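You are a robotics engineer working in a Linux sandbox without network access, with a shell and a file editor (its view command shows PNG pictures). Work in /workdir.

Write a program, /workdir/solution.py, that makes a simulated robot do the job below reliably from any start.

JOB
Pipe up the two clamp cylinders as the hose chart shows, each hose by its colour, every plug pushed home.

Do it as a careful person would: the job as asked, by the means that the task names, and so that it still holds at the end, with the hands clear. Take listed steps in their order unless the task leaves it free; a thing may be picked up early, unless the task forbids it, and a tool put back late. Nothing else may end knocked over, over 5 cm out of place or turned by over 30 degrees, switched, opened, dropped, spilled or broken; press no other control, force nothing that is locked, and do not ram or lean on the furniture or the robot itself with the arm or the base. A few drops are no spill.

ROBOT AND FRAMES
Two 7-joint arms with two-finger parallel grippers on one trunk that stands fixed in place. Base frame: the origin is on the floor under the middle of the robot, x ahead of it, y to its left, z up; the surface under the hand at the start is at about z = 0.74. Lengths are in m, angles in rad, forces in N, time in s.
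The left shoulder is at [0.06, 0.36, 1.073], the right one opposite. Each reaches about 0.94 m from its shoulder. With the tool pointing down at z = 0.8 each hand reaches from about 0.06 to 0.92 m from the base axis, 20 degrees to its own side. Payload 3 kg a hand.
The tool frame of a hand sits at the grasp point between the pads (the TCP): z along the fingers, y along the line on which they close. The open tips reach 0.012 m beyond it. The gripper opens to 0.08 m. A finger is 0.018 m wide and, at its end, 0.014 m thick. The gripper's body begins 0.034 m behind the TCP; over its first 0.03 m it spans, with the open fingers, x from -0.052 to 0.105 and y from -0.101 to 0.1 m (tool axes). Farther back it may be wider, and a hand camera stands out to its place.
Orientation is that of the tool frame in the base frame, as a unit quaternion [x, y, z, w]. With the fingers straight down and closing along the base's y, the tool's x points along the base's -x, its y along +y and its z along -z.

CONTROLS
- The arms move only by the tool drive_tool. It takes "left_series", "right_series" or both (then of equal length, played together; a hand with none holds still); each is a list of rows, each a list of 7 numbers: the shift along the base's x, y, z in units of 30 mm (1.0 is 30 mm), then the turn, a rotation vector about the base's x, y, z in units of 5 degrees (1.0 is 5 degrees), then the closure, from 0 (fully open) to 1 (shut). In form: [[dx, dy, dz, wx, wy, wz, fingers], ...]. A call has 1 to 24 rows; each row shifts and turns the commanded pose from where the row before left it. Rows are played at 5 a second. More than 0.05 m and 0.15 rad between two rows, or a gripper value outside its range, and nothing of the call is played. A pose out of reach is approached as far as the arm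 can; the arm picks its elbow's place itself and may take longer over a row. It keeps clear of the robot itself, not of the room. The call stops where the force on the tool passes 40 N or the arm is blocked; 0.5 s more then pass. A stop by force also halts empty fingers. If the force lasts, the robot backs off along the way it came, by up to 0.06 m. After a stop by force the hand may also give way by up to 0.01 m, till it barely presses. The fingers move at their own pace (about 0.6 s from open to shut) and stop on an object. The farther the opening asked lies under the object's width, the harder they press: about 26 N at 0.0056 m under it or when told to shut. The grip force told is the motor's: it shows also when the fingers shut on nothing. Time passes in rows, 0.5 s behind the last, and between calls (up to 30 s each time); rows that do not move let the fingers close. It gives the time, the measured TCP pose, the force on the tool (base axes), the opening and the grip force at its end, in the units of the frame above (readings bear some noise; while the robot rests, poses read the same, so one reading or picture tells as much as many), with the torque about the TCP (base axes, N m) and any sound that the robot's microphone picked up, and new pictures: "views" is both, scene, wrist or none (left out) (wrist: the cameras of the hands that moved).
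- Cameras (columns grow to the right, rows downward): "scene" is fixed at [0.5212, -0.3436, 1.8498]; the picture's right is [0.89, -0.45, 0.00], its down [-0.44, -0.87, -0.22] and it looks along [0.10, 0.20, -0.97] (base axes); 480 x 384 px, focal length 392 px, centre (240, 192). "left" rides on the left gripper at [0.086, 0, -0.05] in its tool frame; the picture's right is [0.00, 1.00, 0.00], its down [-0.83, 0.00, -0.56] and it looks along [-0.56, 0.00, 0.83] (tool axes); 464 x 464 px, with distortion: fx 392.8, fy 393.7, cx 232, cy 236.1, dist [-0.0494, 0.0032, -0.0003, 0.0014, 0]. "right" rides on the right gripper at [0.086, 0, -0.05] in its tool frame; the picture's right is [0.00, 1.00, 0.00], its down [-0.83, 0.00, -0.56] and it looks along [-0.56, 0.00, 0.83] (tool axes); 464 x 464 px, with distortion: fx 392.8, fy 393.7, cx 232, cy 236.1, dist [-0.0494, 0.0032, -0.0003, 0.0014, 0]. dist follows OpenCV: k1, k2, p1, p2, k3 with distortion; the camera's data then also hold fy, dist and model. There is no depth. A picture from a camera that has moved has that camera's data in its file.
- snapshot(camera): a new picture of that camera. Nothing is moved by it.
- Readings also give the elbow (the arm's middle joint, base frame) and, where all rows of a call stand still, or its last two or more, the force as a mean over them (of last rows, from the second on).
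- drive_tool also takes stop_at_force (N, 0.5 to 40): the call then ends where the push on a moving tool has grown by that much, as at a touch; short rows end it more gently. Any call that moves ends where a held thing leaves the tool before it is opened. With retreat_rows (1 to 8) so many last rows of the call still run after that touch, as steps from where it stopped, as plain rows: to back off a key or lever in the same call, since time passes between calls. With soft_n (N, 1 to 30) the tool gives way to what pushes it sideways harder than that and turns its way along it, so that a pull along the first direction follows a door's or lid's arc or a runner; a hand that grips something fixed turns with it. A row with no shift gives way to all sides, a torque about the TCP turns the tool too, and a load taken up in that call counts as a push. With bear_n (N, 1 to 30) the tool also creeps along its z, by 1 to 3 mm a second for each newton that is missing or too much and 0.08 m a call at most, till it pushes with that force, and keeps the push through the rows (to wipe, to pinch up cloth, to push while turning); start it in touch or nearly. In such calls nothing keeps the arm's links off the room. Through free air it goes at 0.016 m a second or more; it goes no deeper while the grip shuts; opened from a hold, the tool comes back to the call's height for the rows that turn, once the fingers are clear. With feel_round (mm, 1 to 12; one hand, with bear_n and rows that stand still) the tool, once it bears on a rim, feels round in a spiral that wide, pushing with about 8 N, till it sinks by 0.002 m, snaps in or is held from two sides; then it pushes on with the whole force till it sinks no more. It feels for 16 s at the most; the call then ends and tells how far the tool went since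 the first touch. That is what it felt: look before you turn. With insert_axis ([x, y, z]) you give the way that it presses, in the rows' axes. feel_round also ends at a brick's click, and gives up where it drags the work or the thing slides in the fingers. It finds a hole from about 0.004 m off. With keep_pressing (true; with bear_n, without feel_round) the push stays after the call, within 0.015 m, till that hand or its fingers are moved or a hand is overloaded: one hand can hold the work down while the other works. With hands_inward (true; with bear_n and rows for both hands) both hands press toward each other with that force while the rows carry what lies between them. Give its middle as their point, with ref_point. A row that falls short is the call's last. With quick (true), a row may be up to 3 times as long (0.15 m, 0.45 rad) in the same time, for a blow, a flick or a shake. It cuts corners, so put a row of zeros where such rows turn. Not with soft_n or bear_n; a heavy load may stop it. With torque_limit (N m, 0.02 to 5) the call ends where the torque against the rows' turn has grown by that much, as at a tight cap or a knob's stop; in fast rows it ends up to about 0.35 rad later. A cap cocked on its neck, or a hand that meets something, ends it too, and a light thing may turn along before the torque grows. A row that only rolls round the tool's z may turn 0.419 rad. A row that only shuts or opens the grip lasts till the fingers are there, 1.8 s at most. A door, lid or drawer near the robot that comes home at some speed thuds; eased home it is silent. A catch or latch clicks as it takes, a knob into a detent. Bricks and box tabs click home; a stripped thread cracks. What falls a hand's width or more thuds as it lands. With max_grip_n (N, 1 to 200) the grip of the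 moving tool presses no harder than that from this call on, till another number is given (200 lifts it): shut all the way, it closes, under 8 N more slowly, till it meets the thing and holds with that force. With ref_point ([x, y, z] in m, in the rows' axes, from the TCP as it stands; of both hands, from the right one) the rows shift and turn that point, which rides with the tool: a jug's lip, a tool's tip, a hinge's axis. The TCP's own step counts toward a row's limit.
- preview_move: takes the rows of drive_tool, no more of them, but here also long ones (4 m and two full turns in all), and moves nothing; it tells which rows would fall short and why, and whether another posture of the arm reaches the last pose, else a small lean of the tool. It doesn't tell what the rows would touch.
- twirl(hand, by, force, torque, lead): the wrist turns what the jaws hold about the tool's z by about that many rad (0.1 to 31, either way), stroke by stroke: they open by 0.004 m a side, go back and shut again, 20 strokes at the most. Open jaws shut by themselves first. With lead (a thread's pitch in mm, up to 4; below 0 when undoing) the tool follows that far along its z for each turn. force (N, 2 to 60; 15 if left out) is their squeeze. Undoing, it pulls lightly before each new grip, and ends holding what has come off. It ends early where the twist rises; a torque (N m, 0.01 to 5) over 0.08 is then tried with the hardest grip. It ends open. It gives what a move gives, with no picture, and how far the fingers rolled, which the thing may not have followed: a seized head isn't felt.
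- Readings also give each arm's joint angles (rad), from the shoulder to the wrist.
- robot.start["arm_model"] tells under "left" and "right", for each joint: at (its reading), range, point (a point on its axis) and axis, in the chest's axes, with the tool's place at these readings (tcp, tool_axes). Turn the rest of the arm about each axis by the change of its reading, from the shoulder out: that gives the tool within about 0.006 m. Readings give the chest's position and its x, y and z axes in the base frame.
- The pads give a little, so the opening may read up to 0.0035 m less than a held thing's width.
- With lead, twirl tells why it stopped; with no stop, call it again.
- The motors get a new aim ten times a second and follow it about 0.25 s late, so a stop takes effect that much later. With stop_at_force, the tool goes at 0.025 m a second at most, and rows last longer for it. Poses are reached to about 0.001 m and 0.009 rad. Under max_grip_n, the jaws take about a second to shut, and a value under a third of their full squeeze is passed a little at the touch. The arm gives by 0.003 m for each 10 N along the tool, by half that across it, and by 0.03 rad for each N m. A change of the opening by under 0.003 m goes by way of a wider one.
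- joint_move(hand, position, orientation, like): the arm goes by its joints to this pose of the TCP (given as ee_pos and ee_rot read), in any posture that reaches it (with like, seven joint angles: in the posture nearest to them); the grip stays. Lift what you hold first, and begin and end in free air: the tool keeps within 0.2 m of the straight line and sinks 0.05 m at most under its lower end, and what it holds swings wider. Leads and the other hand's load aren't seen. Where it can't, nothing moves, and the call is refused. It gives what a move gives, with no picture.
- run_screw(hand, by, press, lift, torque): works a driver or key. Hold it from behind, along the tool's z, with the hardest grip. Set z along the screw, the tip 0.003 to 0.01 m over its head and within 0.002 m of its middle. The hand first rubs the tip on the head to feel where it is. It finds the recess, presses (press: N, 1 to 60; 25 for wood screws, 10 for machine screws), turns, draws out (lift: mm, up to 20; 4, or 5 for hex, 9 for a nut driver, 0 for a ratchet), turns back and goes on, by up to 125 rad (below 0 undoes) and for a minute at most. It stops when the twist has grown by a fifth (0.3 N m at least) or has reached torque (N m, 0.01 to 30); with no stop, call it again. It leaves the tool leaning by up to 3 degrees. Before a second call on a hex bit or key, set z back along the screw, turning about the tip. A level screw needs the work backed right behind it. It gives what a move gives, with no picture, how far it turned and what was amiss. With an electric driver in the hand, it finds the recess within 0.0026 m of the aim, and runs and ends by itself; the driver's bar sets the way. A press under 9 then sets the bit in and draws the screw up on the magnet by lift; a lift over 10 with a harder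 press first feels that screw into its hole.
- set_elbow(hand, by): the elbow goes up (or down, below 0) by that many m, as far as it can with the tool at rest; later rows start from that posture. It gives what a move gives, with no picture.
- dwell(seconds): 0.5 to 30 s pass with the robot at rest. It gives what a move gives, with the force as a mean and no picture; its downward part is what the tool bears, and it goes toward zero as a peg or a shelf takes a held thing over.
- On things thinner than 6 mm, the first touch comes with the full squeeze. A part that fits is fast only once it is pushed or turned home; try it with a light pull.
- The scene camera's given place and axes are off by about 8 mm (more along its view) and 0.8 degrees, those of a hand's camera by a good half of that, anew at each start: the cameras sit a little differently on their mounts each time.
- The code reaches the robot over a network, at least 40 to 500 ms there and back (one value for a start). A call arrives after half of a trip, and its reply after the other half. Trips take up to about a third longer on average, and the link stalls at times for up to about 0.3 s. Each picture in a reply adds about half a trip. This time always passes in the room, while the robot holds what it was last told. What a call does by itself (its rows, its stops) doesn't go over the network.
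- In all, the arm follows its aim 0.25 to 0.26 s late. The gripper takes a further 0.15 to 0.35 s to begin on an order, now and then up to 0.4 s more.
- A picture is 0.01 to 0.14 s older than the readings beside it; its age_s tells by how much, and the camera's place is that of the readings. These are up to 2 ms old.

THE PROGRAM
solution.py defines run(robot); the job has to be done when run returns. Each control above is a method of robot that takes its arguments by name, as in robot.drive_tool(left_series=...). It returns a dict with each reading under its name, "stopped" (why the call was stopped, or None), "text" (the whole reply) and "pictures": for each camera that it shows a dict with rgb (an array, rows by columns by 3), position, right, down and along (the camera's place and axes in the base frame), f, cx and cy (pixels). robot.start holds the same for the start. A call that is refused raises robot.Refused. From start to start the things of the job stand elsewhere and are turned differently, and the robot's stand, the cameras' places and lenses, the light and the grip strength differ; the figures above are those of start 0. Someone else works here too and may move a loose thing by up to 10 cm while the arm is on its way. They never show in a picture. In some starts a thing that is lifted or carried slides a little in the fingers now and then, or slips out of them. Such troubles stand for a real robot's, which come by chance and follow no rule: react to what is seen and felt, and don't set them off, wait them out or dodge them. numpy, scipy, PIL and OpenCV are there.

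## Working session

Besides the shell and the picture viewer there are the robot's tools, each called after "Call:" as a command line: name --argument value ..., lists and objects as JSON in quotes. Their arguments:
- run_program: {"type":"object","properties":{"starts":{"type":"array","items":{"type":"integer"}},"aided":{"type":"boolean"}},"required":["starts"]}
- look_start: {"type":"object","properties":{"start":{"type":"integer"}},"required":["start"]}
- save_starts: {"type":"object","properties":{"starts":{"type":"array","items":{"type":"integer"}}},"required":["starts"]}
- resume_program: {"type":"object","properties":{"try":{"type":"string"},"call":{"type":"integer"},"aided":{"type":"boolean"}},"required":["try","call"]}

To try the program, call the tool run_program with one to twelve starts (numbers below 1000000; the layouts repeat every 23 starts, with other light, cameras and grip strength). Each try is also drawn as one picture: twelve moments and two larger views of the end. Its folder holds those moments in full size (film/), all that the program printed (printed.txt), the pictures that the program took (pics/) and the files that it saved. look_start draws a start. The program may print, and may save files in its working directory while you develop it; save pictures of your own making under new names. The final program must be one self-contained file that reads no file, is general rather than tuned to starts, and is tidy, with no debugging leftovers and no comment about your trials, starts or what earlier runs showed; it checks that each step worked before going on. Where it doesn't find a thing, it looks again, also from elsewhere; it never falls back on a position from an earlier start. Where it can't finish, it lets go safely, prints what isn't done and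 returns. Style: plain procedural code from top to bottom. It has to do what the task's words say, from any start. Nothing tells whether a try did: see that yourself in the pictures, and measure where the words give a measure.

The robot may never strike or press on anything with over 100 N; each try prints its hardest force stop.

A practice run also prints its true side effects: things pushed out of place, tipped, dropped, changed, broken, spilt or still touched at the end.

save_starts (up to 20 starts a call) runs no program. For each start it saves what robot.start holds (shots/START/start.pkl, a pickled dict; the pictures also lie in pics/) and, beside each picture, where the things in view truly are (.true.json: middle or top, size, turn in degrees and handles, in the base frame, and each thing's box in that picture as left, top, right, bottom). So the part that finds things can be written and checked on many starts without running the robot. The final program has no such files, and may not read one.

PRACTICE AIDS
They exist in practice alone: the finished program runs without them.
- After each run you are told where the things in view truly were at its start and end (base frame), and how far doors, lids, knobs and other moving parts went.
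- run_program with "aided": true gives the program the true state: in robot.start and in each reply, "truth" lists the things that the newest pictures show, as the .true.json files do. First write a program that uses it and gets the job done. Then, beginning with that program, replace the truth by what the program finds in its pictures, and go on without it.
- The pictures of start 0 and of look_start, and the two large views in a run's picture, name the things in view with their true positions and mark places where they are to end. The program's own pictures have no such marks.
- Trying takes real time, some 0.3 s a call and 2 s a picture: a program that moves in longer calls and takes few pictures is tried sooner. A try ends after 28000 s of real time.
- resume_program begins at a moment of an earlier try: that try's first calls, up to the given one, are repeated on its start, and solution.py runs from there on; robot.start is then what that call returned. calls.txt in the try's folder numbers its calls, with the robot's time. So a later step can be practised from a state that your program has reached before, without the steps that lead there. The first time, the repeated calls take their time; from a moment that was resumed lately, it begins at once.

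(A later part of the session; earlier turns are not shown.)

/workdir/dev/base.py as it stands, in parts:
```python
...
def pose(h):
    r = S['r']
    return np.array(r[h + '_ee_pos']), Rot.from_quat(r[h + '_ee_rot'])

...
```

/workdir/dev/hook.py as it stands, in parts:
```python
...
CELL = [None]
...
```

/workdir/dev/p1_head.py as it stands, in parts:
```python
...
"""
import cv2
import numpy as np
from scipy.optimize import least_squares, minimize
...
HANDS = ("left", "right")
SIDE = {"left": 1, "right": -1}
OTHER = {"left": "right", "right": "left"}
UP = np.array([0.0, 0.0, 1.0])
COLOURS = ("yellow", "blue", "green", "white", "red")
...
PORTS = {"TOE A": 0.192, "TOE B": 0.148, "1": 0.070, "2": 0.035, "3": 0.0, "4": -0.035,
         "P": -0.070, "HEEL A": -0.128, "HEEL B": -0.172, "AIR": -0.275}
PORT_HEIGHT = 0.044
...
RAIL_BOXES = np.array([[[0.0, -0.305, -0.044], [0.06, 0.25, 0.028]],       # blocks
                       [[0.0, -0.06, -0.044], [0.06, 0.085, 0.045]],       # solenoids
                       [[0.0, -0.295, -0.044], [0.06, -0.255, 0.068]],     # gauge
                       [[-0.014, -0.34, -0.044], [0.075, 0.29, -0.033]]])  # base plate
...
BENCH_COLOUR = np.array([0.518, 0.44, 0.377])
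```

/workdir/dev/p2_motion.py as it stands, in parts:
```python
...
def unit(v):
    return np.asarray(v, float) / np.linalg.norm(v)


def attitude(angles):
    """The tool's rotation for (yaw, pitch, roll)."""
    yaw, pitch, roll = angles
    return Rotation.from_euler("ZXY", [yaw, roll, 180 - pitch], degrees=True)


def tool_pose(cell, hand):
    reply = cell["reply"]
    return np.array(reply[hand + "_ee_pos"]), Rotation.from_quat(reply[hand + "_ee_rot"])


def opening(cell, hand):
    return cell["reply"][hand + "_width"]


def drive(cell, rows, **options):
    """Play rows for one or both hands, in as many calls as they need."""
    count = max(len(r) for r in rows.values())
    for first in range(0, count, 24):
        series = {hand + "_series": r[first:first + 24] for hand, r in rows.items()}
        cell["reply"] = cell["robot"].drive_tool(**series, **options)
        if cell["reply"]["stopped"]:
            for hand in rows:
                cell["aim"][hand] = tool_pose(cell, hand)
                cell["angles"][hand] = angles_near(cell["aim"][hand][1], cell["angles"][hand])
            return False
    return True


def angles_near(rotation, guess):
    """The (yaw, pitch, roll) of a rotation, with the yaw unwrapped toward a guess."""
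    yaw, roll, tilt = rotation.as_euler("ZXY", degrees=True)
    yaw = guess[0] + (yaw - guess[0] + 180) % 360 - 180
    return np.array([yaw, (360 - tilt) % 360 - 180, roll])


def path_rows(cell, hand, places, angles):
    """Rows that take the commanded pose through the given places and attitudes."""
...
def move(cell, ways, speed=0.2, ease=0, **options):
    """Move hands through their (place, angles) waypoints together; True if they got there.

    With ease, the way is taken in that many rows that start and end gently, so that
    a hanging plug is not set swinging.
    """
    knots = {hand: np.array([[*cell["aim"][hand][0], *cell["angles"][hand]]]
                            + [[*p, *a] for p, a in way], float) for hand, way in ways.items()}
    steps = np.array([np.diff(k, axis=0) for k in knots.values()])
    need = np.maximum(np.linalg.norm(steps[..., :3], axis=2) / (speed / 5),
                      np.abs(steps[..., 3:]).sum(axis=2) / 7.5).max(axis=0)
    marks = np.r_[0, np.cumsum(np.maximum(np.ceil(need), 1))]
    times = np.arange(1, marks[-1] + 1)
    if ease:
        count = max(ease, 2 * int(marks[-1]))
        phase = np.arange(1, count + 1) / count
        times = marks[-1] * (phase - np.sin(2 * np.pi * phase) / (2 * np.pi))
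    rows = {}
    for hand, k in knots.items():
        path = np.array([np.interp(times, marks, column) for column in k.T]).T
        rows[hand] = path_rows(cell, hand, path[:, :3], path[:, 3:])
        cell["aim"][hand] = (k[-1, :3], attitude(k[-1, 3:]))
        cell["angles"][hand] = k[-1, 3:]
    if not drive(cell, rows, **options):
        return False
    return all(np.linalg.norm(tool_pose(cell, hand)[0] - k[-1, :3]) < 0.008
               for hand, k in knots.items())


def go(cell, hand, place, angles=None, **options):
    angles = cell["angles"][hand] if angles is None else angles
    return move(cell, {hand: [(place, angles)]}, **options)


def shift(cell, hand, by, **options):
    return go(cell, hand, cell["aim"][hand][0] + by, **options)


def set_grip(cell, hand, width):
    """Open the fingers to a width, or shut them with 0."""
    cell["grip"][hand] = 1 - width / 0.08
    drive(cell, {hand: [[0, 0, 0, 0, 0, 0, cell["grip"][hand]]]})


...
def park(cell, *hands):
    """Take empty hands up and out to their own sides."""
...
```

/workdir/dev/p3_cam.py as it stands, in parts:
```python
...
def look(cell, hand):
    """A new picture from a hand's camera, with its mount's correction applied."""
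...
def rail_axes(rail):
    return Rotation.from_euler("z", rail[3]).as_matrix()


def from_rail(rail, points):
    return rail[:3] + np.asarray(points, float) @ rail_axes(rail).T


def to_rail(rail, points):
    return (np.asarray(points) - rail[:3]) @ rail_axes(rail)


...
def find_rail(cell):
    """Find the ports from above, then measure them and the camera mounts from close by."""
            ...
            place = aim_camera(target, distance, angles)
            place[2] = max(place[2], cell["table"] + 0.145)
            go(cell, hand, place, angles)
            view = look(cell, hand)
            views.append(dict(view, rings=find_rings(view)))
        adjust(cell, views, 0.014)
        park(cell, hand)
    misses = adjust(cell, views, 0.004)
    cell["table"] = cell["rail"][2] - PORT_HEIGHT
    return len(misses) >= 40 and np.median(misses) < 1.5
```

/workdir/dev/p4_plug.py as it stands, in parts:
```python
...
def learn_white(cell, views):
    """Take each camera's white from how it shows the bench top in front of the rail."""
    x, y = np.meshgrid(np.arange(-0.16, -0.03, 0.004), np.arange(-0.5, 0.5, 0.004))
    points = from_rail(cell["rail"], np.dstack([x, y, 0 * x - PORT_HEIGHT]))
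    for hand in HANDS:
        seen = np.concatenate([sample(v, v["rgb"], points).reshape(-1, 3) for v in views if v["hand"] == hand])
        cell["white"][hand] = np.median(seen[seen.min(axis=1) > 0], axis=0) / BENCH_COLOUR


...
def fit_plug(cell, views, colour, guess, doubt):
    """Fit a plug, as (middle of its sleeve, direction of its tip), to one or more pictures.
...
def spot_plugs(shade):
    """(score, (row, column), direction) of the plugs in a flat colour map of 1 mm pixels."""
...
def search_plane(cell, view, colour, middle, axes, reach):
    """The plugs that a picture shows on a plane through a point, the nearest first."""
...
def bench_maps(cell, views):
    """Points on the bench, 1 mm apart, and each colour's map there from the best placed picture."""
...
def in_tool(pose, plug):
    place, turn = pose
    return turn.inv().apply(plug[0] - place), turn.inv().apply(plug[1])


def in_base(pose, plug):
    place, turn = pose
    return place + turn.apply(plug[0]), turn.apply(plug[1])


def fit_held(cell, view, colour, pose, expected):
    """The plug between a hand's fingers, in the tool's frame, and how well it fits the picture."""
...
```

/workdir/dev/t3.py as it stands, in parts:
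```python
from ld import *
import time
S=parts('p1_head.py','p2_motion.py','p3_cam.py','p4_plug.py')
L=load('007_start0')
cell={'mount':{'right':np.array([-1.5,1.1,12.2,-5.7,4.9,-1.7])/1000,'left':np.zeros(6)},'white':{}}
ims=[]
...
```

View /workdir/v/a.png

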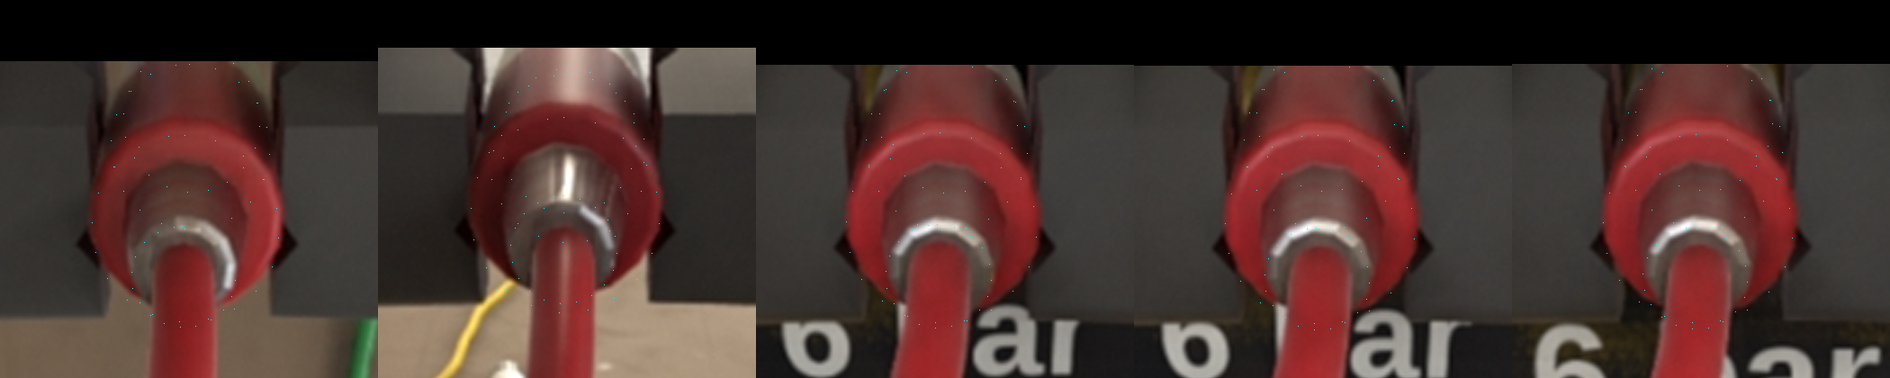

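```bash
cd /workdir/dev; python3 - <<'EOF'
s=open('p2_motion.py').read()
s=s.replace('''            for hand in rows:
                cell["aim"][hand] = tool_pose(cell, hand)
                cell["angles"][hand] = angles_near(cell["aim"][hand][1], cell["angles"][hand])
            return False
    return True
''','''            take_bearings(cell, *rows)
            return False
    return True


def take_bearings(cell, *hands):
    """Let the next moves start from where the hands are, not from where they were sent."""
    for hand in hands:
        cell["aim"][hand] = tool_pose(cell, hand)
        cell["angles"][hand] = angles_near(cell["aim"][hand][1], cell["angles"][hand])
''')
s=s.replace('''    return all(np.linalg.norm(tool_pose(cell, hand)[0] - k[-1, :3]) < 0.008
               for hand, k in knots.items())
''','''    short = [hand for hand, k in knots.items() if np.linalg.norm(tool_pose(cell, hand)[0] - k[-1, :3]) > 0.008]
    take_bearings(cell, *short)
    return not short
''')
s=s.replace('''def set_grip(''','''def settle(cell, hand, place, angles):
    """Go to a pose and take up what the arm is left short of it."""
    for _ in range(3):
        if not go(cell, hand, place, angles):
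            return False
        take_bearings(cell, hand)
        if np.linalg.norm(cell["aim"][hand][0] - place) < 0.0006:
            break
    return True


def in_reach(cell, hand, place, angles):
    """Whether the straight way to a pose is in reach."""
    places = np.linspace(cell["aim"][hand][0], place, 9)[1:]
    rows = path_rows(cell, hand, places, np.linspace(cell["angles"][hand], angles, 9)[1:])
    return "every row is in reach" in cell["robot"].preview_move(**{hand + "_series": rows})["text"].lower()


def set_grip(''')
s=s.replace('''def drive(''','''def holding(cell, hand):
    """Whether the fingers are shut on something as thick as a plug's sleeve."""
    return cell["grip"][hand] == 1 and 0.011 < opening(cell, hand) < 0.0155


def drive(''')
open('p2_motion.py','w').write(s)
s=open('p3_cam.py').read()
s=s.replace('''    cell["table"] = cell["rail"][2] - PORT_HEIGHT
''','''    cell["table"] = cell["rail"][2] - PORT_HEIGHT
    learn_white(cell, views)
''')
open('p3_cam.py','w').write(s)
s=open('p1_head.py').read()
s=s.replace('import cv2\n','import time\n\nimport cv2\n')
s=s.replace('''BENCH_COLOUR''','''TIP = 0.0275
SPAN = 0.37    # from sleeve to sleeve of a straight hose
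LEAN = 15      # how far the fingers lean over the plug that they hold
BENCH_COLOUR''')
open('p1_head.py','w').write(s)
EOF
grep -n "in reach\|fall short" ../runs/007_start0/printed.txt | cut -c1-400
cat > p6_work.py <<'EOF'


# ---------------------------------------------------------------- picking a hose up

def survey(cell):
    """Map the bench from above with both hands."""
    views = []
    for ys in ((0.5, 0.0), (0.25, -0.25), (0.0, -0.5)):
        move(cell, {hand: [([cell["rail"][0] - 0.145, y, cell["table"] + 0.28], (0, -10, 0))]
                    for hand, y in zip(HANDS, ys)})
        views += [look(cell, hand) for hand in HANDS]
    park(cell, *HANDS)
    return bench_maps(cell, views)


def hits_rail(cell, place, angles):
    """Whether the gripper's body or camera would touch the rail at a pose."""
    body = [[x, y, -0.034] for x in (-0.03, 0, 0.03) for y in np.linspace(-0.1, 0.1, 21)]
    body += [[x, y, -0.034] for x in np.linspace(-0.052, 0.105, 12) for y in (-0.025, 0, 0.025)]
    body += [[x, y, z] for x in (-0.009, 0.009) for y in (-0.025, 0.025) for z in (-0.02, 0.0)]
    points = to_rail(cell["rail"], place + attitude(angles).apply(body))[:, None]
    return ((points > RAIL_BOXES[:, 0] - 0.005) & (points < RAIL_BOXES[:, 1] + 0.003)).all(axis=2).any()


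def grasp_pose(hand, plug, yaw=None, depth=0.0065):
    """The tool's pose round a plug's sleeve, with the plug's axis a depth beyond the grasp point."""
    centre, axis = plug
    if yaw is None:
        yaw = (np.degrees(np.arctan2(axis[1], axis[0])) + 180 + 20 * SIDE[hand]) % 360 - 180 - 20 * SIDE[hand]
    ahead = axis @ [np.cos(np.radians(yaw)), np.sin(np.radians(yaw)), 0]
    angles = np.array([yaw, LEAN + np.degrees(np.arctan2(axis[2], ahead)), 0])
    return centre - attitude(angles).apply([-0.0005, 0, depth]), angles


def lying_plugs(cell, points, shade):
    """The best two plugs in one colour's map of the bench, each with the pixel where its hose begins."""
    plugs = []
    for score, at, direction in spot_plugs(shade):
        x, y, _ = to_rail(cell["rail"], points[at])
        if score > 0.6 and (x < 0.075 or not -0.38 < y < 0.25):
            root = np.clip(np.round(at - 0.024e3 * np.array(direction)).astype(int), 0, np.array(shade.shape) - 1)
            plugs.append(((points[at], rail_axes(cell["rail"]) @ [*direction, 0]), tuple(root)))
    return plugs[:2]


def choose_plug(cell, colours):
    """The plug that is best taken next: in reach, with room for the fingers, its hose on top."""
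    points, maps = survey(cell)
    masks = {colour: cv2.dilate((maps[colour] > 0.5).astype(np.uint8), np.ones((3, 3))) for colour in COLOURS}
    loops = np.zeros(points.shape[:2], np.uint8)
    for colour in set(COLOURS) - set(colours):
        loops |= masks[colour]
    clutter = np.max(list(maps.values()), axis=0) > 0.5
    options = []
    for colour in colours:
        ends = lying_plugs(cell, points, maps[colour])
        pieces = cv2.connectedComponents(masks[colour] | loops)[1]
        labels = {pieces[root] for _, root in ends}
        on_top = len(ends) == 2 and len(labels) == 1 and 0 not in labels
        caught = not on_top or (loops & np.isin(pieces, list(labels))).any()
        for (centre, axis), _ in ends:
            offset = points - centre
            along, aside = np.abs(offset @ axis), np.abs(offset @ np.cross(UP, axis))
            crowd = clutter[(along < 0.012) & (aside > 0.0095) & (aside < 0.027)].sum()
            far_end = max([plug[0] for plug, _ in ends], key=lambda p: np.linalg.norm(p - centre))
            for hand in HANDS:
                place, angles = grasp_pose(hand, (centre, axis))
                cost = (min(crowd / 10, 4) + 2 * (not on_top) + (axis[1] * SIDE[hand] < 0)
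                        + 8 * max(0.15 - centre[1] * SIDE[hand], 0)
                        + 3 * sum(np.linalg.norm(centre - p) < 0.02 for p in cell["tried"])
                        + 3 * max(abs(PORTS[port]) for port in cell["chart"][colour]))
                if not hits_rail(cell, place, angles):
                    options.append({"cost": cost, "colour": colour, "hand": hand, "plug": (centre, axis), "caught": caught,
                                    "far end": far_end if len(ends) == 2 else centre - SPAN * axis})
    for option in sorted(options, key=lambda o: o["cost"]):
        if in_reach(cell, option["hand"], *grasp_pose(option["hand"], option["plug"])):
            return option
    return None


def fit_lying(cell, views, colour, guess):
    def doubt(plug):
        return np.r_[(plug[0] - guess[0]) / [0.01, 0.01, 0.002], (plug[1] - guess[1]) / [0.2, 0.2, 0.04]]

    return fit_plug(cell, views, colour, guess, doubt)


def take_lying(cell, hand, colour, plug):
    """Look at a lying plug from two heights and grasp its sleeve."""
    cell["tried"].append(plug[0])
    cell["grip"][hand] = 1 - 0.022 / 0.08
    place, angles = grasp_pose(hand, plug)
    if not move(cell, {hand: [(place + 0.17 * UP, angles), (place + 0.09 * UP, angles)]}):
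        return False
    views = [look(cell, hand)]
    found = search_plane(cell, views[0], colour, plug[0], np.eye(3)[:2], 0.03)
    if not found:
        return False
    plug, _ = fit_lying(cell, views, colour, found[0])
    place, angles = grasp_pose(hand, plug)
    if hits_rail(cell, place, angles) or not go(cell, hand, place + 0.03 * UP, angles):
        return False
    views.append(look(cell, hand))
    plug, overlap = fit_lying(cell, views, colour, plug)
    note("lying", hand, colour, plug, overlap)
    place, angles = grasp_pose(hand, plug)
    if overlap < 0.55 or not settle(cell, hand, place + 0.012 * UP, angles):
        return False
    go(cell, hand, place - 0.001 * UP, speed=0.015, stop_at_force=3)
    note("touch", tool_pose(cell, hand)[0] - place)
    if tool_pose(cell, hand)[0][2] > place[2] + 0.003:
        return False
    set_grip(cell, hand, 0)
    cell["held"][hand] = in_tool(tool_pose(cell, hand), plug)
    return holding(cell, hand)


def hang_hose(cell, hand, far_end, caught):
    """Draw a hose out from under others if need be, and raise it over its far end till that hangs free."""
    side, rail = SIDE[hand], cell["rail"]
    if not shift(cell, hand, 0.04 * UP, speed=0.1):
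        return False
    if caught:
        edge = max([side * PORTS[port] for port in cell["home"]] + [0.1]) + 0.06
        out = from_rail(rail, [-0.11, side * (edge + SPAN), 0.05])
        out[1] = side * np.clip(side * out[1], side * cell["aim"][hand][0][1], 0.72)
        if not go(cell, hand, out, (90 * side, LEAN, 0), speed=0.12):
            return False
        far_end = out + (far_end - out) * min(1, SPAN / np.linalg.norm(far_end - out))
    foot = np.array([np.clip(far_end[0], rail[0] - 0.15, rail[0] - 0.08), side * max(side * far_end[1], 0.1), cell["table"]])
    away = (cell["aim"][hand][0] - far_end) * [1, 1, 0]
    top = foot + [0, 0.06 * side, 0.335]
    way = [(far_end * [1, 1, 0] + cell["table"] * UP + 0.9 * away + 0.15 * UP, cell["angles"][hand]),
           (foot + 0.6 * away + 0.27 * UP, cell["angles"][hand]),
           (top + 0.15 * away - 0.015 * UP, (90 * side, LEAN, 0)), (top, (90 * side, LEAN, 0))]
    return move(cell, {hand: way}, speed=0.12) and lift_off(cell, hand)


def lift_off(cell, hand):
    """Raise a hose that just touches the bench so slowly that it doesn't swing."""
    place = cell["aim"][hand][0]
    return go(cell, hand, [place[0], place[1], cell["table"] + 0.385], speed=0.012)


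# ---------------------------------------------------------------- taking the second plug

def watch_hanging(cell, hand, colour, guess):
    """The line of sight to the middle of a hanging plug's swing, and the swing's width."""
    views = []
    for _ in range(4):
        views.append(look(cell, hand))
        time.sleep(0.1)

    def doubt(plug):
        return np.r_[(plug[0] - guess) / [0.03, 0.03, 0.005], (plug[1] + UP) / 0.08]

    eye, sights = views[0]["place"], []
    for view in views:
        found = [p for p in search_plane(cell, view, colour, guess, np.eye(3)[[0, 2]], 0.09) if p[1][2] < -0.7]
        if found:
            plug, overlap = fit_plug(cell, [view], colour, (found[0][0], -UP), doubt)
            note("hanging", hand, colour, plug, overlap)
            if overlap > 0.5:
                sights.append((plug[0] - eye) * (eye[2] - guess[2]) / (eye[2] - plug[0][2]))
    if len(sights) < 3:
        return None, np.inf
    return (eye, unit(np.mean(sights, axis=0))), np.linalg.norm(np.ptp(sights, axis=0))


def crossing(lines):
    """The point nearest to some lines, each a point and a direction."""
    flats = [np.eye(3) - np.outer(d, d) for _, d in lines]
    return np.linalg.solve(sum(flats), sum(f @ p for f, (p, _) in zip(flats, lines)))


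def take_hanging(cell, holder, colour):
    """Hold a hanging hose out to the other hand, which takes its lower plug from the side."""
    hand, side = OTHER[holder], SIDE[holder]
    above = np.array([cell["rail"][0] - 0.125, 0.16 * side, cell["table"] + 0.44])
    centre = above - [0, 0.06 * side, 0.328]
    set_grip(cell, hand, 0.07)
    if not go(cell, holder, above, (90 * side, LEAN, 0), speed=0.1, ease=22):
        return False
    for attempt in range(4):
        place, angles = grasp_pose(hand, (centre, -UP), -90 * side, 0.004)
        back = attitude(angles).apply([0, 0, -1])
        station = place + 0.11 * back + [-0.03, 0, 0]
        way = [(station + [0, -0.08 * side, 0.08], angles)] * (attempt == 0) + [(station, angles)]
        if not move(cell, {hand: way}) or not holding(cell, holder):
            return False
        far, swing = watch_hanging(cell, hand, colour, centre)
        note("swing", swing)
        if swing > 0.008 + 0.004 * attempt:
            if not (go(cell, holder, above - 0.115 * UP, speed=0.1) and lift_off(cell, holder)
                    and go(cell, holder, above, ease=16)):
                return False
            continue
        centre = far[0] + far[1] * (centre[2] - far[0][2]) / far[1][2]
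        place, angles = grasp_pose(hand, (centre, -UP), -90 * side, 0.004)
        if not go(cell, hand, place + 0.035 * back):
            return False
        near, swing = watch_hanging(cell, hand, colour, centre)
        note("swing", swing)
        if near is None:
            continue
        centre = crossing([far, near])
        note("crossing", hand, colour, (centre, -UP), 1)
        place, angles = grasp_pose(hand, (centre, -UP), -90 * side, 0.004)
        if not settle(cell, hand, place, angles):
            return False
        set_grip(cell, hand, 0)
        cell["held"][hand] = in_tool(tool_pose(cell, hand), (centre, -UP))
        if holding(cell, hand) and check_held(cell, hand, colour):
            return level_hose(cell, holder)
        set_grip(cell, hand, 0.07)
    return False


def level_hose(cell, upper):
    """Swing a hose that two hands hold upright down to lie level between them."""
    lower, side = OTHER[upper], SIDE[upper]
    start, span = cell["aim"][lower][0], cell["aim"][upper][0] - cell["aim"][lower][0]
    end = np.array([cell["rail"][0] - 0.125, -0.15 * side, cell["table"] + 0.16])
    ways = {upper: [], lower: []}
    for s in np.linspace(0, 1, 5)[1:]:
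        place = start + s * (end - start)
        slope = (1 - s) * np.arctan2(span[2], side * span[1])
        length = (1 - s) * np.linalg.norm(span) + s * 0.3
        ways[lower].append((place, (1 - s) * cell["angles"][lower] + s * np.array([-90 * side, LEAN, 0])))
        ways[upper].append((place + length * np.array([0, side * np.cos(slope), np.sin(slope)]), (90 * side, LEAN, 0)))
    return move(cell, ways, speed=0.15)


def check_held(cell, hand, colour):
    view = look(cell, hand)
    plug, overlap = fit_held(cell, view, colour, tool_pose(cell, hand), cell["held"][hand])
    note("held", hand, colour, in_base(tool_pose(cell, hand), plug), overlap)
    note("believed", hand, colour, in_base(tool_pose(cell, hand), cell["held"][hand]), overlap)
    return True


# ---------------------------------------------------------------- plugging in

def plugging_pose(cell, hand, port, gap, roll):
    """The tool's pose that has the held plug in line with a port, its tip a gap before it."""
    centre, axis = cell["held"][hand]
    angles = np.array([np.degrees(cell["rail"][3]), np.degrees(np.arctan2(axis[2], -axis[0])), roll])
    sleeve = from_rail(cell["rail"], [-gap - TIP, PORTS[port], 0])
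    return sleeve - attitude(angles).apply(centre), angles


def plug_in(cell, hand, colour, port):
    """Push the held plug home in a port and try it with a pull; the other hand follows with its end."""
    other, side = OTHER[hand], SIDE[hand]
    inward = rail_axes(cell["rail"])[:, 0]
    rolls = -side * np.array([0, 7, 14, 20])
    roll = next((r for r in rolls if in_reach(cell, hand, *plugging_pose(cell, hand, port, -0.02, r))), rolls[-1])
    place, angles = plugging_pose(cell, hand, port, 0.006, roll)
    ways = {hand: [(place - 0.03 * inward + 0.08 * UP, angles), (place, angles)]}
    if holding(cell, other):
        ways[other] = [(from_rail(cell["rail"], [-0.135, PORTS[port] - 0.265 * side, z]), (-70 * side, LEAN, 0))
                       for z in (0.1, 0.05)]
    if not move(cell, ways, speed=0.15):
        return False
    for spiral in (4, 6, 8):
        if not holding(cell, hand) or not check_held(cell, hand, colour):
            return False
        if not settle(cell, hand, *plugging_pose(cell, hand, port, 0.004, roll)):
            return False
        drive(cell, {hand: [[0, 0, 0, 0, 0, 0, 1]] * 10}, bear_n=18, insert_axis=inward.tolist(), feel_round=spiral)
        take_bearings(cell, hand)
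        note("pushed", port, roll, to_rail(cell["rail"], in_base(tool_pose(cell, hand), cell["held"][hand])[0]) - [0, PORTS[port], 0])
        home = cell["aim"][hand][0]
        for _ in range(3):
            shift(cell, hand, -0.002 * inward)
            note("pull", cell["reply"][hand + "_force"])
            if cell["reply"][hand + "_force"] @ inward > 5:
                go(cell, hand, home)
                cell["home"].add(port)
                let_go(cell, hand)
                return True
        go(cell, hand, *plugging_pose(cell, hand, port, 0.008, roll))
    return False


def let_go(cell, hand):
    """Open the fingers just enough, draw them off and park the hand."""
    set_grip(cell, hand, 0.021)
    shift(cell, hand, cell["aim"][hand][1].apply([0, 0, -0.06]))
    cell["grip"][hand] = 0.0
    park(cell, hand)


def lay_down(cell):
    for hand in HANDS:
        if cell["grip"][hand] == 1:
            let_go(cell, hand)
    for hand in HANDS:
        cell["grip"][hand] = 0.0
    park(cell, *HANDS)


def fit_hose(cell, choice):
    colour, hand = choice["colour"], choice["hand"]
    ports = dict(zip(HANDS, sorted(cell["chart"][colour], key=PORTS.get, reverse=True)))
    if not take_lying(cell, hand, colour, choice["plug"]):
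        return False
    check_held(cell, hand, colour)
    if not hang_hose(cell, hand, choice["far end"], choice["caught"]) or not take_hanging(cell, hand, colour):
        return False
    order = sorted(HANDS, key=lambda h: -SIDE[h] * from_rail(cell["rail"], [0, PORTS[ports[h]], 0])[1])
    return all(plug_in(cell, h, colour, ports[h]) for h in order)


def new_cell(robot):
    cell = {"robot": robot, "reply": robot.start, "table": 0.74, "rail": None, "home": set(), "tried": [],
            "white": {}, "held": {}, "aim": {}, "angles": {hand: np.zeros(3) for hand in HANDS},
            "mount": {hand: np.zeros(6) for hand in HANDS}, "grip": {hand: 0.0 for hand in HANDS}}
    take_bearings(cell, *HANDS)
    return cell


def run(robot):
    cell = new_cell(robot)
    if not find_rail(cell):
        print("Not done: the ports were not found.")
        return
    cell["chart"] = {"yellow": ("TOE A", "2"), "blue": ("TOE B", "1"), "green": ("3", "HEEL A"),
                     "white": ("4", "HEEL B"), "red": ("P", "AIR")}
    for _ in range(8):
        colours = [c for c, ports in cell["chart"].items() if not set(ports) & cell["home"]]
        choice = colours and choose_plug(cell, colours)
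        if not choice:
            break
        note("choice", choice)
        if not fit_hose(cell, choice):
            note("FAILED", choice["colour"])
            lay_down(cell)
    print("home", len(cell["home"]), sorted(set(PORTS) - cell["home"]))
EOF
cat >> hook.py <<'EOF'
def _true(colour):
    out = []
    for t in getattr(CELL[0]['robot'], 'truth', None) or []:
        if t['name'] == colour + ' plug':
            h = np.radians(t['yaw'] + 90); e = np.radians(t['tilt'] - 90)
            a = np.array([np.cos(h) * np.cos(e), np.sin(h) * np.cos(e), np.sin(e)])
            out.append((np.array(t['centre']) - 0.005 * a, a))
    return out
def _f(x):
    if isinstance(x, dict): return {k: _f(v) for k, v in x.items()}
    if isinstance(x, tuple): return tuple(_f(v) for v in x)
    if isinstance(x, (np.ndarray, float, np.floating)): return np.round(x, 4).tolist()
    if isinstance(x, np.generic): return x.item()
    return x
def note(tag, *a):
    r = CELL[0]['robot']
    head = '#%d t=%s %s' % (r.n, r.last['time'], tag)
    if len(a) == 4 and a[0] in HANDS and a[1] in COLOURS:
        hand, colour, plug, q = a
        T = _true(colour); pose = tool_pose(CELL[0], hand)
        show = (lambda p: in_tool(pose, p)) if tag in ('held', 'believed') else (lambda p: p)
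        p = show(plug)
        s = '%s %s q=%.2f c=%s a=%s' % (hand, colour, q, np.round(p[0] * 1000, 1), np.round(np.degrees(np.arcsin(p[1]))))
        if T:
            t = show(min(T, key=lambda t: np.linalg.norm(t[0] - plug[0])))
            s += '  ERR %s ang %s' % (np.round((p[0] - t[0]) * 1000, 1), np.round(np.degrees(p[1] - t[1])))
        print(head, s)
    else:
        print(head, *[_f(x) for x in a])
EOF
cat > build.sh <<'EOF'
#!/bin/bash
cd /workdir/dev; cat p1_head.py p2_motion.py p3_cam.py p4_plug.py $(ls p5_*.py 2>/dev/null) p6_work.py "$@" hook.py > ../solution.py; python3 -c "import ast;ast.parse(open('/workdir/solution.py').read())"
EOF
chmod +x build.sh; ./build.sh
```

```text
48:0 left hand would fall short: row 7, 8 (row 7: the arm is stretched; short by 0.004 m and 0.017 rad; no clear posture reaches the last pose from here)
49:-8 every row is in reach
50:-14 every row is in reach
51:-20 every row is in reach
```

Call:
run_program --starts '[1,12]' --aided true

```text
start 1: the program ran to its end; ended at 618 s after 385 calls; force stops 0; side effects: none; picture: runs/009_start1/film.png
truly, at the start (base frame, m): blue hose middle [0.65, 0.346, 0.744]; blue plug middle [0.656, 0.532, 0.747], turned -2.0 degrees; blue plug middle [0.633, 0.162, 0.747], turned 177.0 degrees; yellow hose middle [0.604, -0.138, 0.743]; yellow plug middle [0.578, 0.045, 0.747], turned 7.0 degrees; yellow plug middle [0.623, -0.322, 0.747], turned -173.0 degrees; green hose middle [0.638, 0.198, 0.743]; green plug middle [0.628, 0.382, 0.747], turned -5.0 degrees; green plug middle [0.644, 0.013, 0.747], turned -178.0 degrees; white hose middle [0.705, -0.204, 0.743]; white plug middle [0.68, -0.021, 0.747], turned 7.0 degrees; white plug middle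 [0.727, -0.388, 0.747], turned -173.0 degrees; red hose middle [0.697, 0.277, 0.743]; red plug middle [0.712, 0.461, 0.747], turned -6.0 degrees; red plug middle [0.674, 0.093, 0.747], turned 174.0 degrees
truly, at the end (base frame, m): blue hose middle [0.656, 0.182, 0.763]; blue plug middle [0.752, 0.218, 0.785], turned -90.0 degrees; blue plug middle [0.752, 0.14, 0.785], turned -91.0 degrees; yellow hose middle [0.66, 0.185, 0.767]; yellow plug middle [0.751, 0.262, 0.785], turned -90.0 degrees; yellow plug middle [0.752, 0.105, 0.785], turned -90.0 degrees; green hose middle [0.66, 0.009, 0.761]; green plug middle [0.751, 0.07, 0.785], turned -90.0 degrees; green plug middle [0.751, -0.058, 0.785], turned -90.0 degrees; white hose middle [0.705, -0.204, 0.743]; white plug middle [0.68, -0.021, 0.747], turned 7.0 degrees; white plug middle [0.727, -0.388, 0.747], turned -173.0 degrees; red hose middle [0.668, -0.101, 0.766]; red plug middle [0.751, 0.0, 0.785], turned -90.0 degrees; red plug middle [0.751, -0.205, 0.784], turned -91.0 degrees
 -0.]
#322 t=511.5 hanging right yellow q=0.88 c=[640.9 105.4 841.6] a=[  1.  -0. -89.]  ERR [-0.1  2.2 -4.4] ang [ 1.  2. -0.]
#322 t=511.5 hanging right yellow q=0.88 c=[640.9 105.5 841.4] a=[  1.  -0. -89.]  ERR [-0.1  2.3 -4.6] ang [ 1.  2. -0.]
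#322 t=511.5 swing 0.0007
#322 t=511.5 crossing right yellow q=1.00 c=[641.3 102.6 846.2] a=[ -0.  -0. -90.]  ERR [ 0.3 -0.6  0.2] ang [ 0.  2. -0.]
#327 t=518.8 held right yellow q=0.72 c=[-6.2 -0.4  8.4] a=[-74.  -1.  16.]  ERR [-5.6  0.1  4.3] ang [ 1. -1.  3.]
#327 t=518.8 believed right yellow q=0.72 c=[-0.5 -0.2  3.5] a=[-75.  -0.  15.]  ERR [ 0.   0.3 -0.6] ang [0. 0. 2.]
#331 t=528.9 held left yellow q=0.70 c=[-3.6  0.3 12.1] a=[-73.   1.  17.]  ERR [-4.   0.2  5.2] ang [1. 1. 4.]
#331 t=528.9 believed left yellow q=0.70 c=[-0.2 -1.5  8.5] a=[-75.  -0.  15.]  ERR [-0.6 -1.6  1.6] ang [ 0. -0.  2.]
   #335 t=535.8 drive_tool: the left tool went since the first touch: [0.0064, 0.0, 0.0] | heard: snap | stopped in row 10 (left hand): it sank and bears again, or is held from two sides; the commanded pose is now the measured one
#335 t=535.8 pushed TOE A 0 [-0.0164, -0.0013, -0.0005]
#336 t=536.6 pull [3.9, -0.5, -1.8]
#337 t=537.5 pull [8.6, 0.0, -3.1]
#344 t=547.7 held right yellow q=0.75 c=[-4.8 -0.4  8.5] a=[-72.  -1.  18.]  ERR [-4.2 -0.5  4. ] ang [-0. -1. -0.]
#344 t=547.7 believed right yellow q=0.75 c=[-0.5 -0.2  3.5] a=[-75.  -0.  15.]  ERR [ 0.1 -0.3 -0.9] ang [-1. -0. -3.]
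   #348 t=554.3 drive_tool: the right tool went since the first touch: [0.0082, -0.0008, 0.0005] | heard: snap | stopped in row 10 (right hand): it sank and bears again, or is held from two sides; the commanded pose is now the measured one
#348 t=554.3 pushed 2 0 [-0.0173, -0.0001, 0.0014]
#349 t=555.1 pull [5.7, 0.8, -1.1]
#364 t=576.3 choice {'cost': 5.516, 'colour': 'white', 'hand': 'right', 'plug': ([0.7261, -0.383, 0.7473], [0.1747, -0.9846, 0.0]), 'caught': True, 'far end': [0.6615, -0.0187, 0.7473]}
#368 t=584.5 lying right white q=0.19 c=[ 727.1 -402.1  731.2] a=[  7. -83.  -0.]  ERR [  0.7 -19.  -15.8] ang [ 0.  0. -0.]
#368 t=584.5 FAILED white
#380 t=603.9 choice {'cost': 8.516, 'colour': 'white', 'hand': 'right', 'plug': ([0.7261, -0.384, 0.7473], [0.1747, -0.9846, 0.0]), 'caught': True, 'far end': [0.6615, -0.0197, 0.7473]}
#384 t=613.1 lying right white q=0.23 c=[ 726.7 -403.4  730. ] a=[  6. -84.   2.]  ERR [  0.3 -20.4 -17. ] ang [-1. -0.  2.]
#384 t=613.1 FAILED white
home 8 ['4', 'HEEL B']
real s 869 pics 130

start 12: the program ran to its end; ended at 591 s after 359 calls; force stops 0; side effects: none; picture: runs/009_start12/film.png
truly, at the start (base frame, m): blue hose middle [0.585, 0.064, 0.743]; blue plug middle [0.574, 0.249, 0.747], turned 2.0 degrees; blue plug middle [0.584, -0.122, 0.747], turned -178.0 degrees; yellow hose middle [0.612, -0.262, 0.743]; yellow plug middle [0.645, -0.08, 0.747], turned -13.0 degrees; yellow plug middle [0.598, -0.446, 0.747], turned -179.0 degrees; green hose middle [0.64, 0.251, 0.743]; green plug middle [0.664, 0.435, 0.747], turned -9.0 degrees; green plug middle [0.605, 0.069, 0.747], turned 171.0 degrees; white hose middle [0.641, -0.204, 0.744]; white plug middle [0.597, -0.026, 0.747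], turned 6.0 degrees; white plug middle [0.661, -0.386, 0.747], turned 176.0 degrees; red hose middle [0.701, 0.189, 0.743]; red plug middle [0.709, 0.374, 0.747], turned -4.0 degrees; red plug middle [0.686, 0.004, 0.747], turned 176.0 degrees
truly, at the end (base frame, m): blue hose middle [0.655, 0.082, 0.761]; blue plug middle [0.751, 0.118, 0.785], turned -90.0 degrees; blue plug middle [0.752, 0.04, 0.784], turned -90.0 degrees; yellow hose middle [0.669, -0.226, 0.771]; yellow plug middle [0.597, -0.223, 0.75], turned 55.0 degrees; yellow plug middle [0.645, -0.097, 0.751], turned 67.0 degrees; green hose middle [0.675, -0.13, 0.761]; green plug middle [0.752, -0.031, 0.785], turned -88.0 degrees; green plug middle [0.752, -0.159, 0.785], turned -86.0 degrees; white hose middle [0.644, -0.172, 0.743]; white plug middle [0.589, 0.004, 0.747], turned 21.0 degrees; white plug middle [0.677, -0.354, 0.747], turned -172.0 degrees; red hose middle [0.67, -0.201, 0.759]; red plug middle [0.752, -0.1, 0.785], turned -89.0 degrees; red plug middle [0.75, -0.305, 0.784], turned -90.0 degrees
e
#318 t=514.5 choice {'cost': 4.1096, 'colour': 'yellow', 'hand': 'right', 'plug': ([0.6417, -0.0833, 0.7473], [0.2578, 0.9662, 0.0]), 'caught': True, 'far end': [0.5961, -0.4413, 0.7473]}
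#322 t=522.5 lying right yellow q=0.88 c=[642.4 -84.2 746.1] a=[15. 75. -1.]  ERR [-0.4 -0.4 -0.9] ang [ 1. -0. -1.]
   #326 t=527.4 drive_tool: stopped in row 5 (right hand): the force on the tool changed by as much as was asked; the commanded pose now lies on the row's line, as far along as the tool got
#326 t=527.4 touch [-0.0, -0.0004, 0.002]
#328 t=528.5 held right yellow q=0.76 c=[-3.6 -0.  11.1] a=[-76.  -1.  14.]  ERR [-2.1 -0.3  3.3] ang [ 0. -1.  0.]
#328 t=528.5 believed right yellow q=0.76 c=[-0.1 -0.8  8.4] a=[-75.  -0.  15.]  ERR [ 1.4 -1.   0.6] ang [0. 0. 1.]
#342 t=561.9 hanging left yellow q=0.87 c=[ 642.8 -133.6  834.3] a=[-13.  -6. -75.]  ERR [ 0.8 -4.  -5.5] ang [ -2. -14.   0.]
#342 t=561.9 hanging left yellow q=0.87 c=[ 642.7 -133.4  834.6] a=[-14.  -6. -75.]  ERR [ 0.7 -3.7 -5.2] ang [ -2. -14.   0.]
#342 t=561.9 hanging left yellow q=0.87 c=[ 642.7 -133.4  834.6] a=[-14.  -6. -75.]  ERR [ 0.7 -3.7 -5.2] ang [ -2. -14.   0.]
#342 t=561.9 hanging left yellow q=0.87 c=[ 642.7 -133.3  834.6] a=[-14.  -6. -75.]  ERR [ 0.7 -3.7 -5.2] ang [ -2. -14.   0.]
#342 t=561.9 swing 0.0001
#347 t=565.7 hanging left yellow q=0.48 c=[ 641.8 -129.3  840.5] a=[ -2.  12. -78.]  ERR [-0.2  0.4  0.7] ang [10.  4. -0.]
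#347 t=565.7 hanging left yellow q=0.86 c=[ 641.9 -130.8  835. ] a=[-14.  -7. -75.]  ERR [-0.1 -1.2 -4.9] ang [ -2. -15.   0.]
#347 t=565.7 hanging left yellow q=0.85 c=[ 641.9 -130.4  835.5] a=[-13.  -7. -75.]  ERR [-0.1 -0.7 -4.3] ang [ -2. -15.   0.]
#347 t=565.7 hanging left yellow q=0.85 c=[ 641.9 -130.5  835.5] a=[-13.  -8. -75.]  ERR [-0.1 -0.8 -4.4] ang [ -2. -15.   0.]
#347 t=565.7 swing 0.0001
#347 t=565.7 crossing left yellow q=1.00 c=[ 641.8 -127.9  839.2] a=[ -0.  -0. -90.]  ERR [-0.3  1.7 -0.7] ang [11. -8. -2.]
#351 t=572.2 held left yellow q=0.70 c=[-5.1  0.4  7.9] a=[-66.   3.  24.]  ERR [-5.   1.5  2.5] ang [ 4. -4. 13.]
#351 t=572.2 believed left yellow q=0.70 c=[-0.3 -0.2  3.9] a=[-75.   0.  15.]  ERR [-0.1  0.8 -1.5] ang [ 1. -7.  4.]
   #352 t=575.5 drive_tool: left hand out of reach, approached as far as the arm can: row 10 (row 10: joint 1, 7 at its end (1 is at the shoulder); short by 0.013 m and 0.087 rad)
#352 t=575.5 FAILED yellow
   #356 t=584.2 drive_tool: heard: thud
home 6 ['2', '4', 'HEEL B', 'TOE A']
real s 838 pics 128
```

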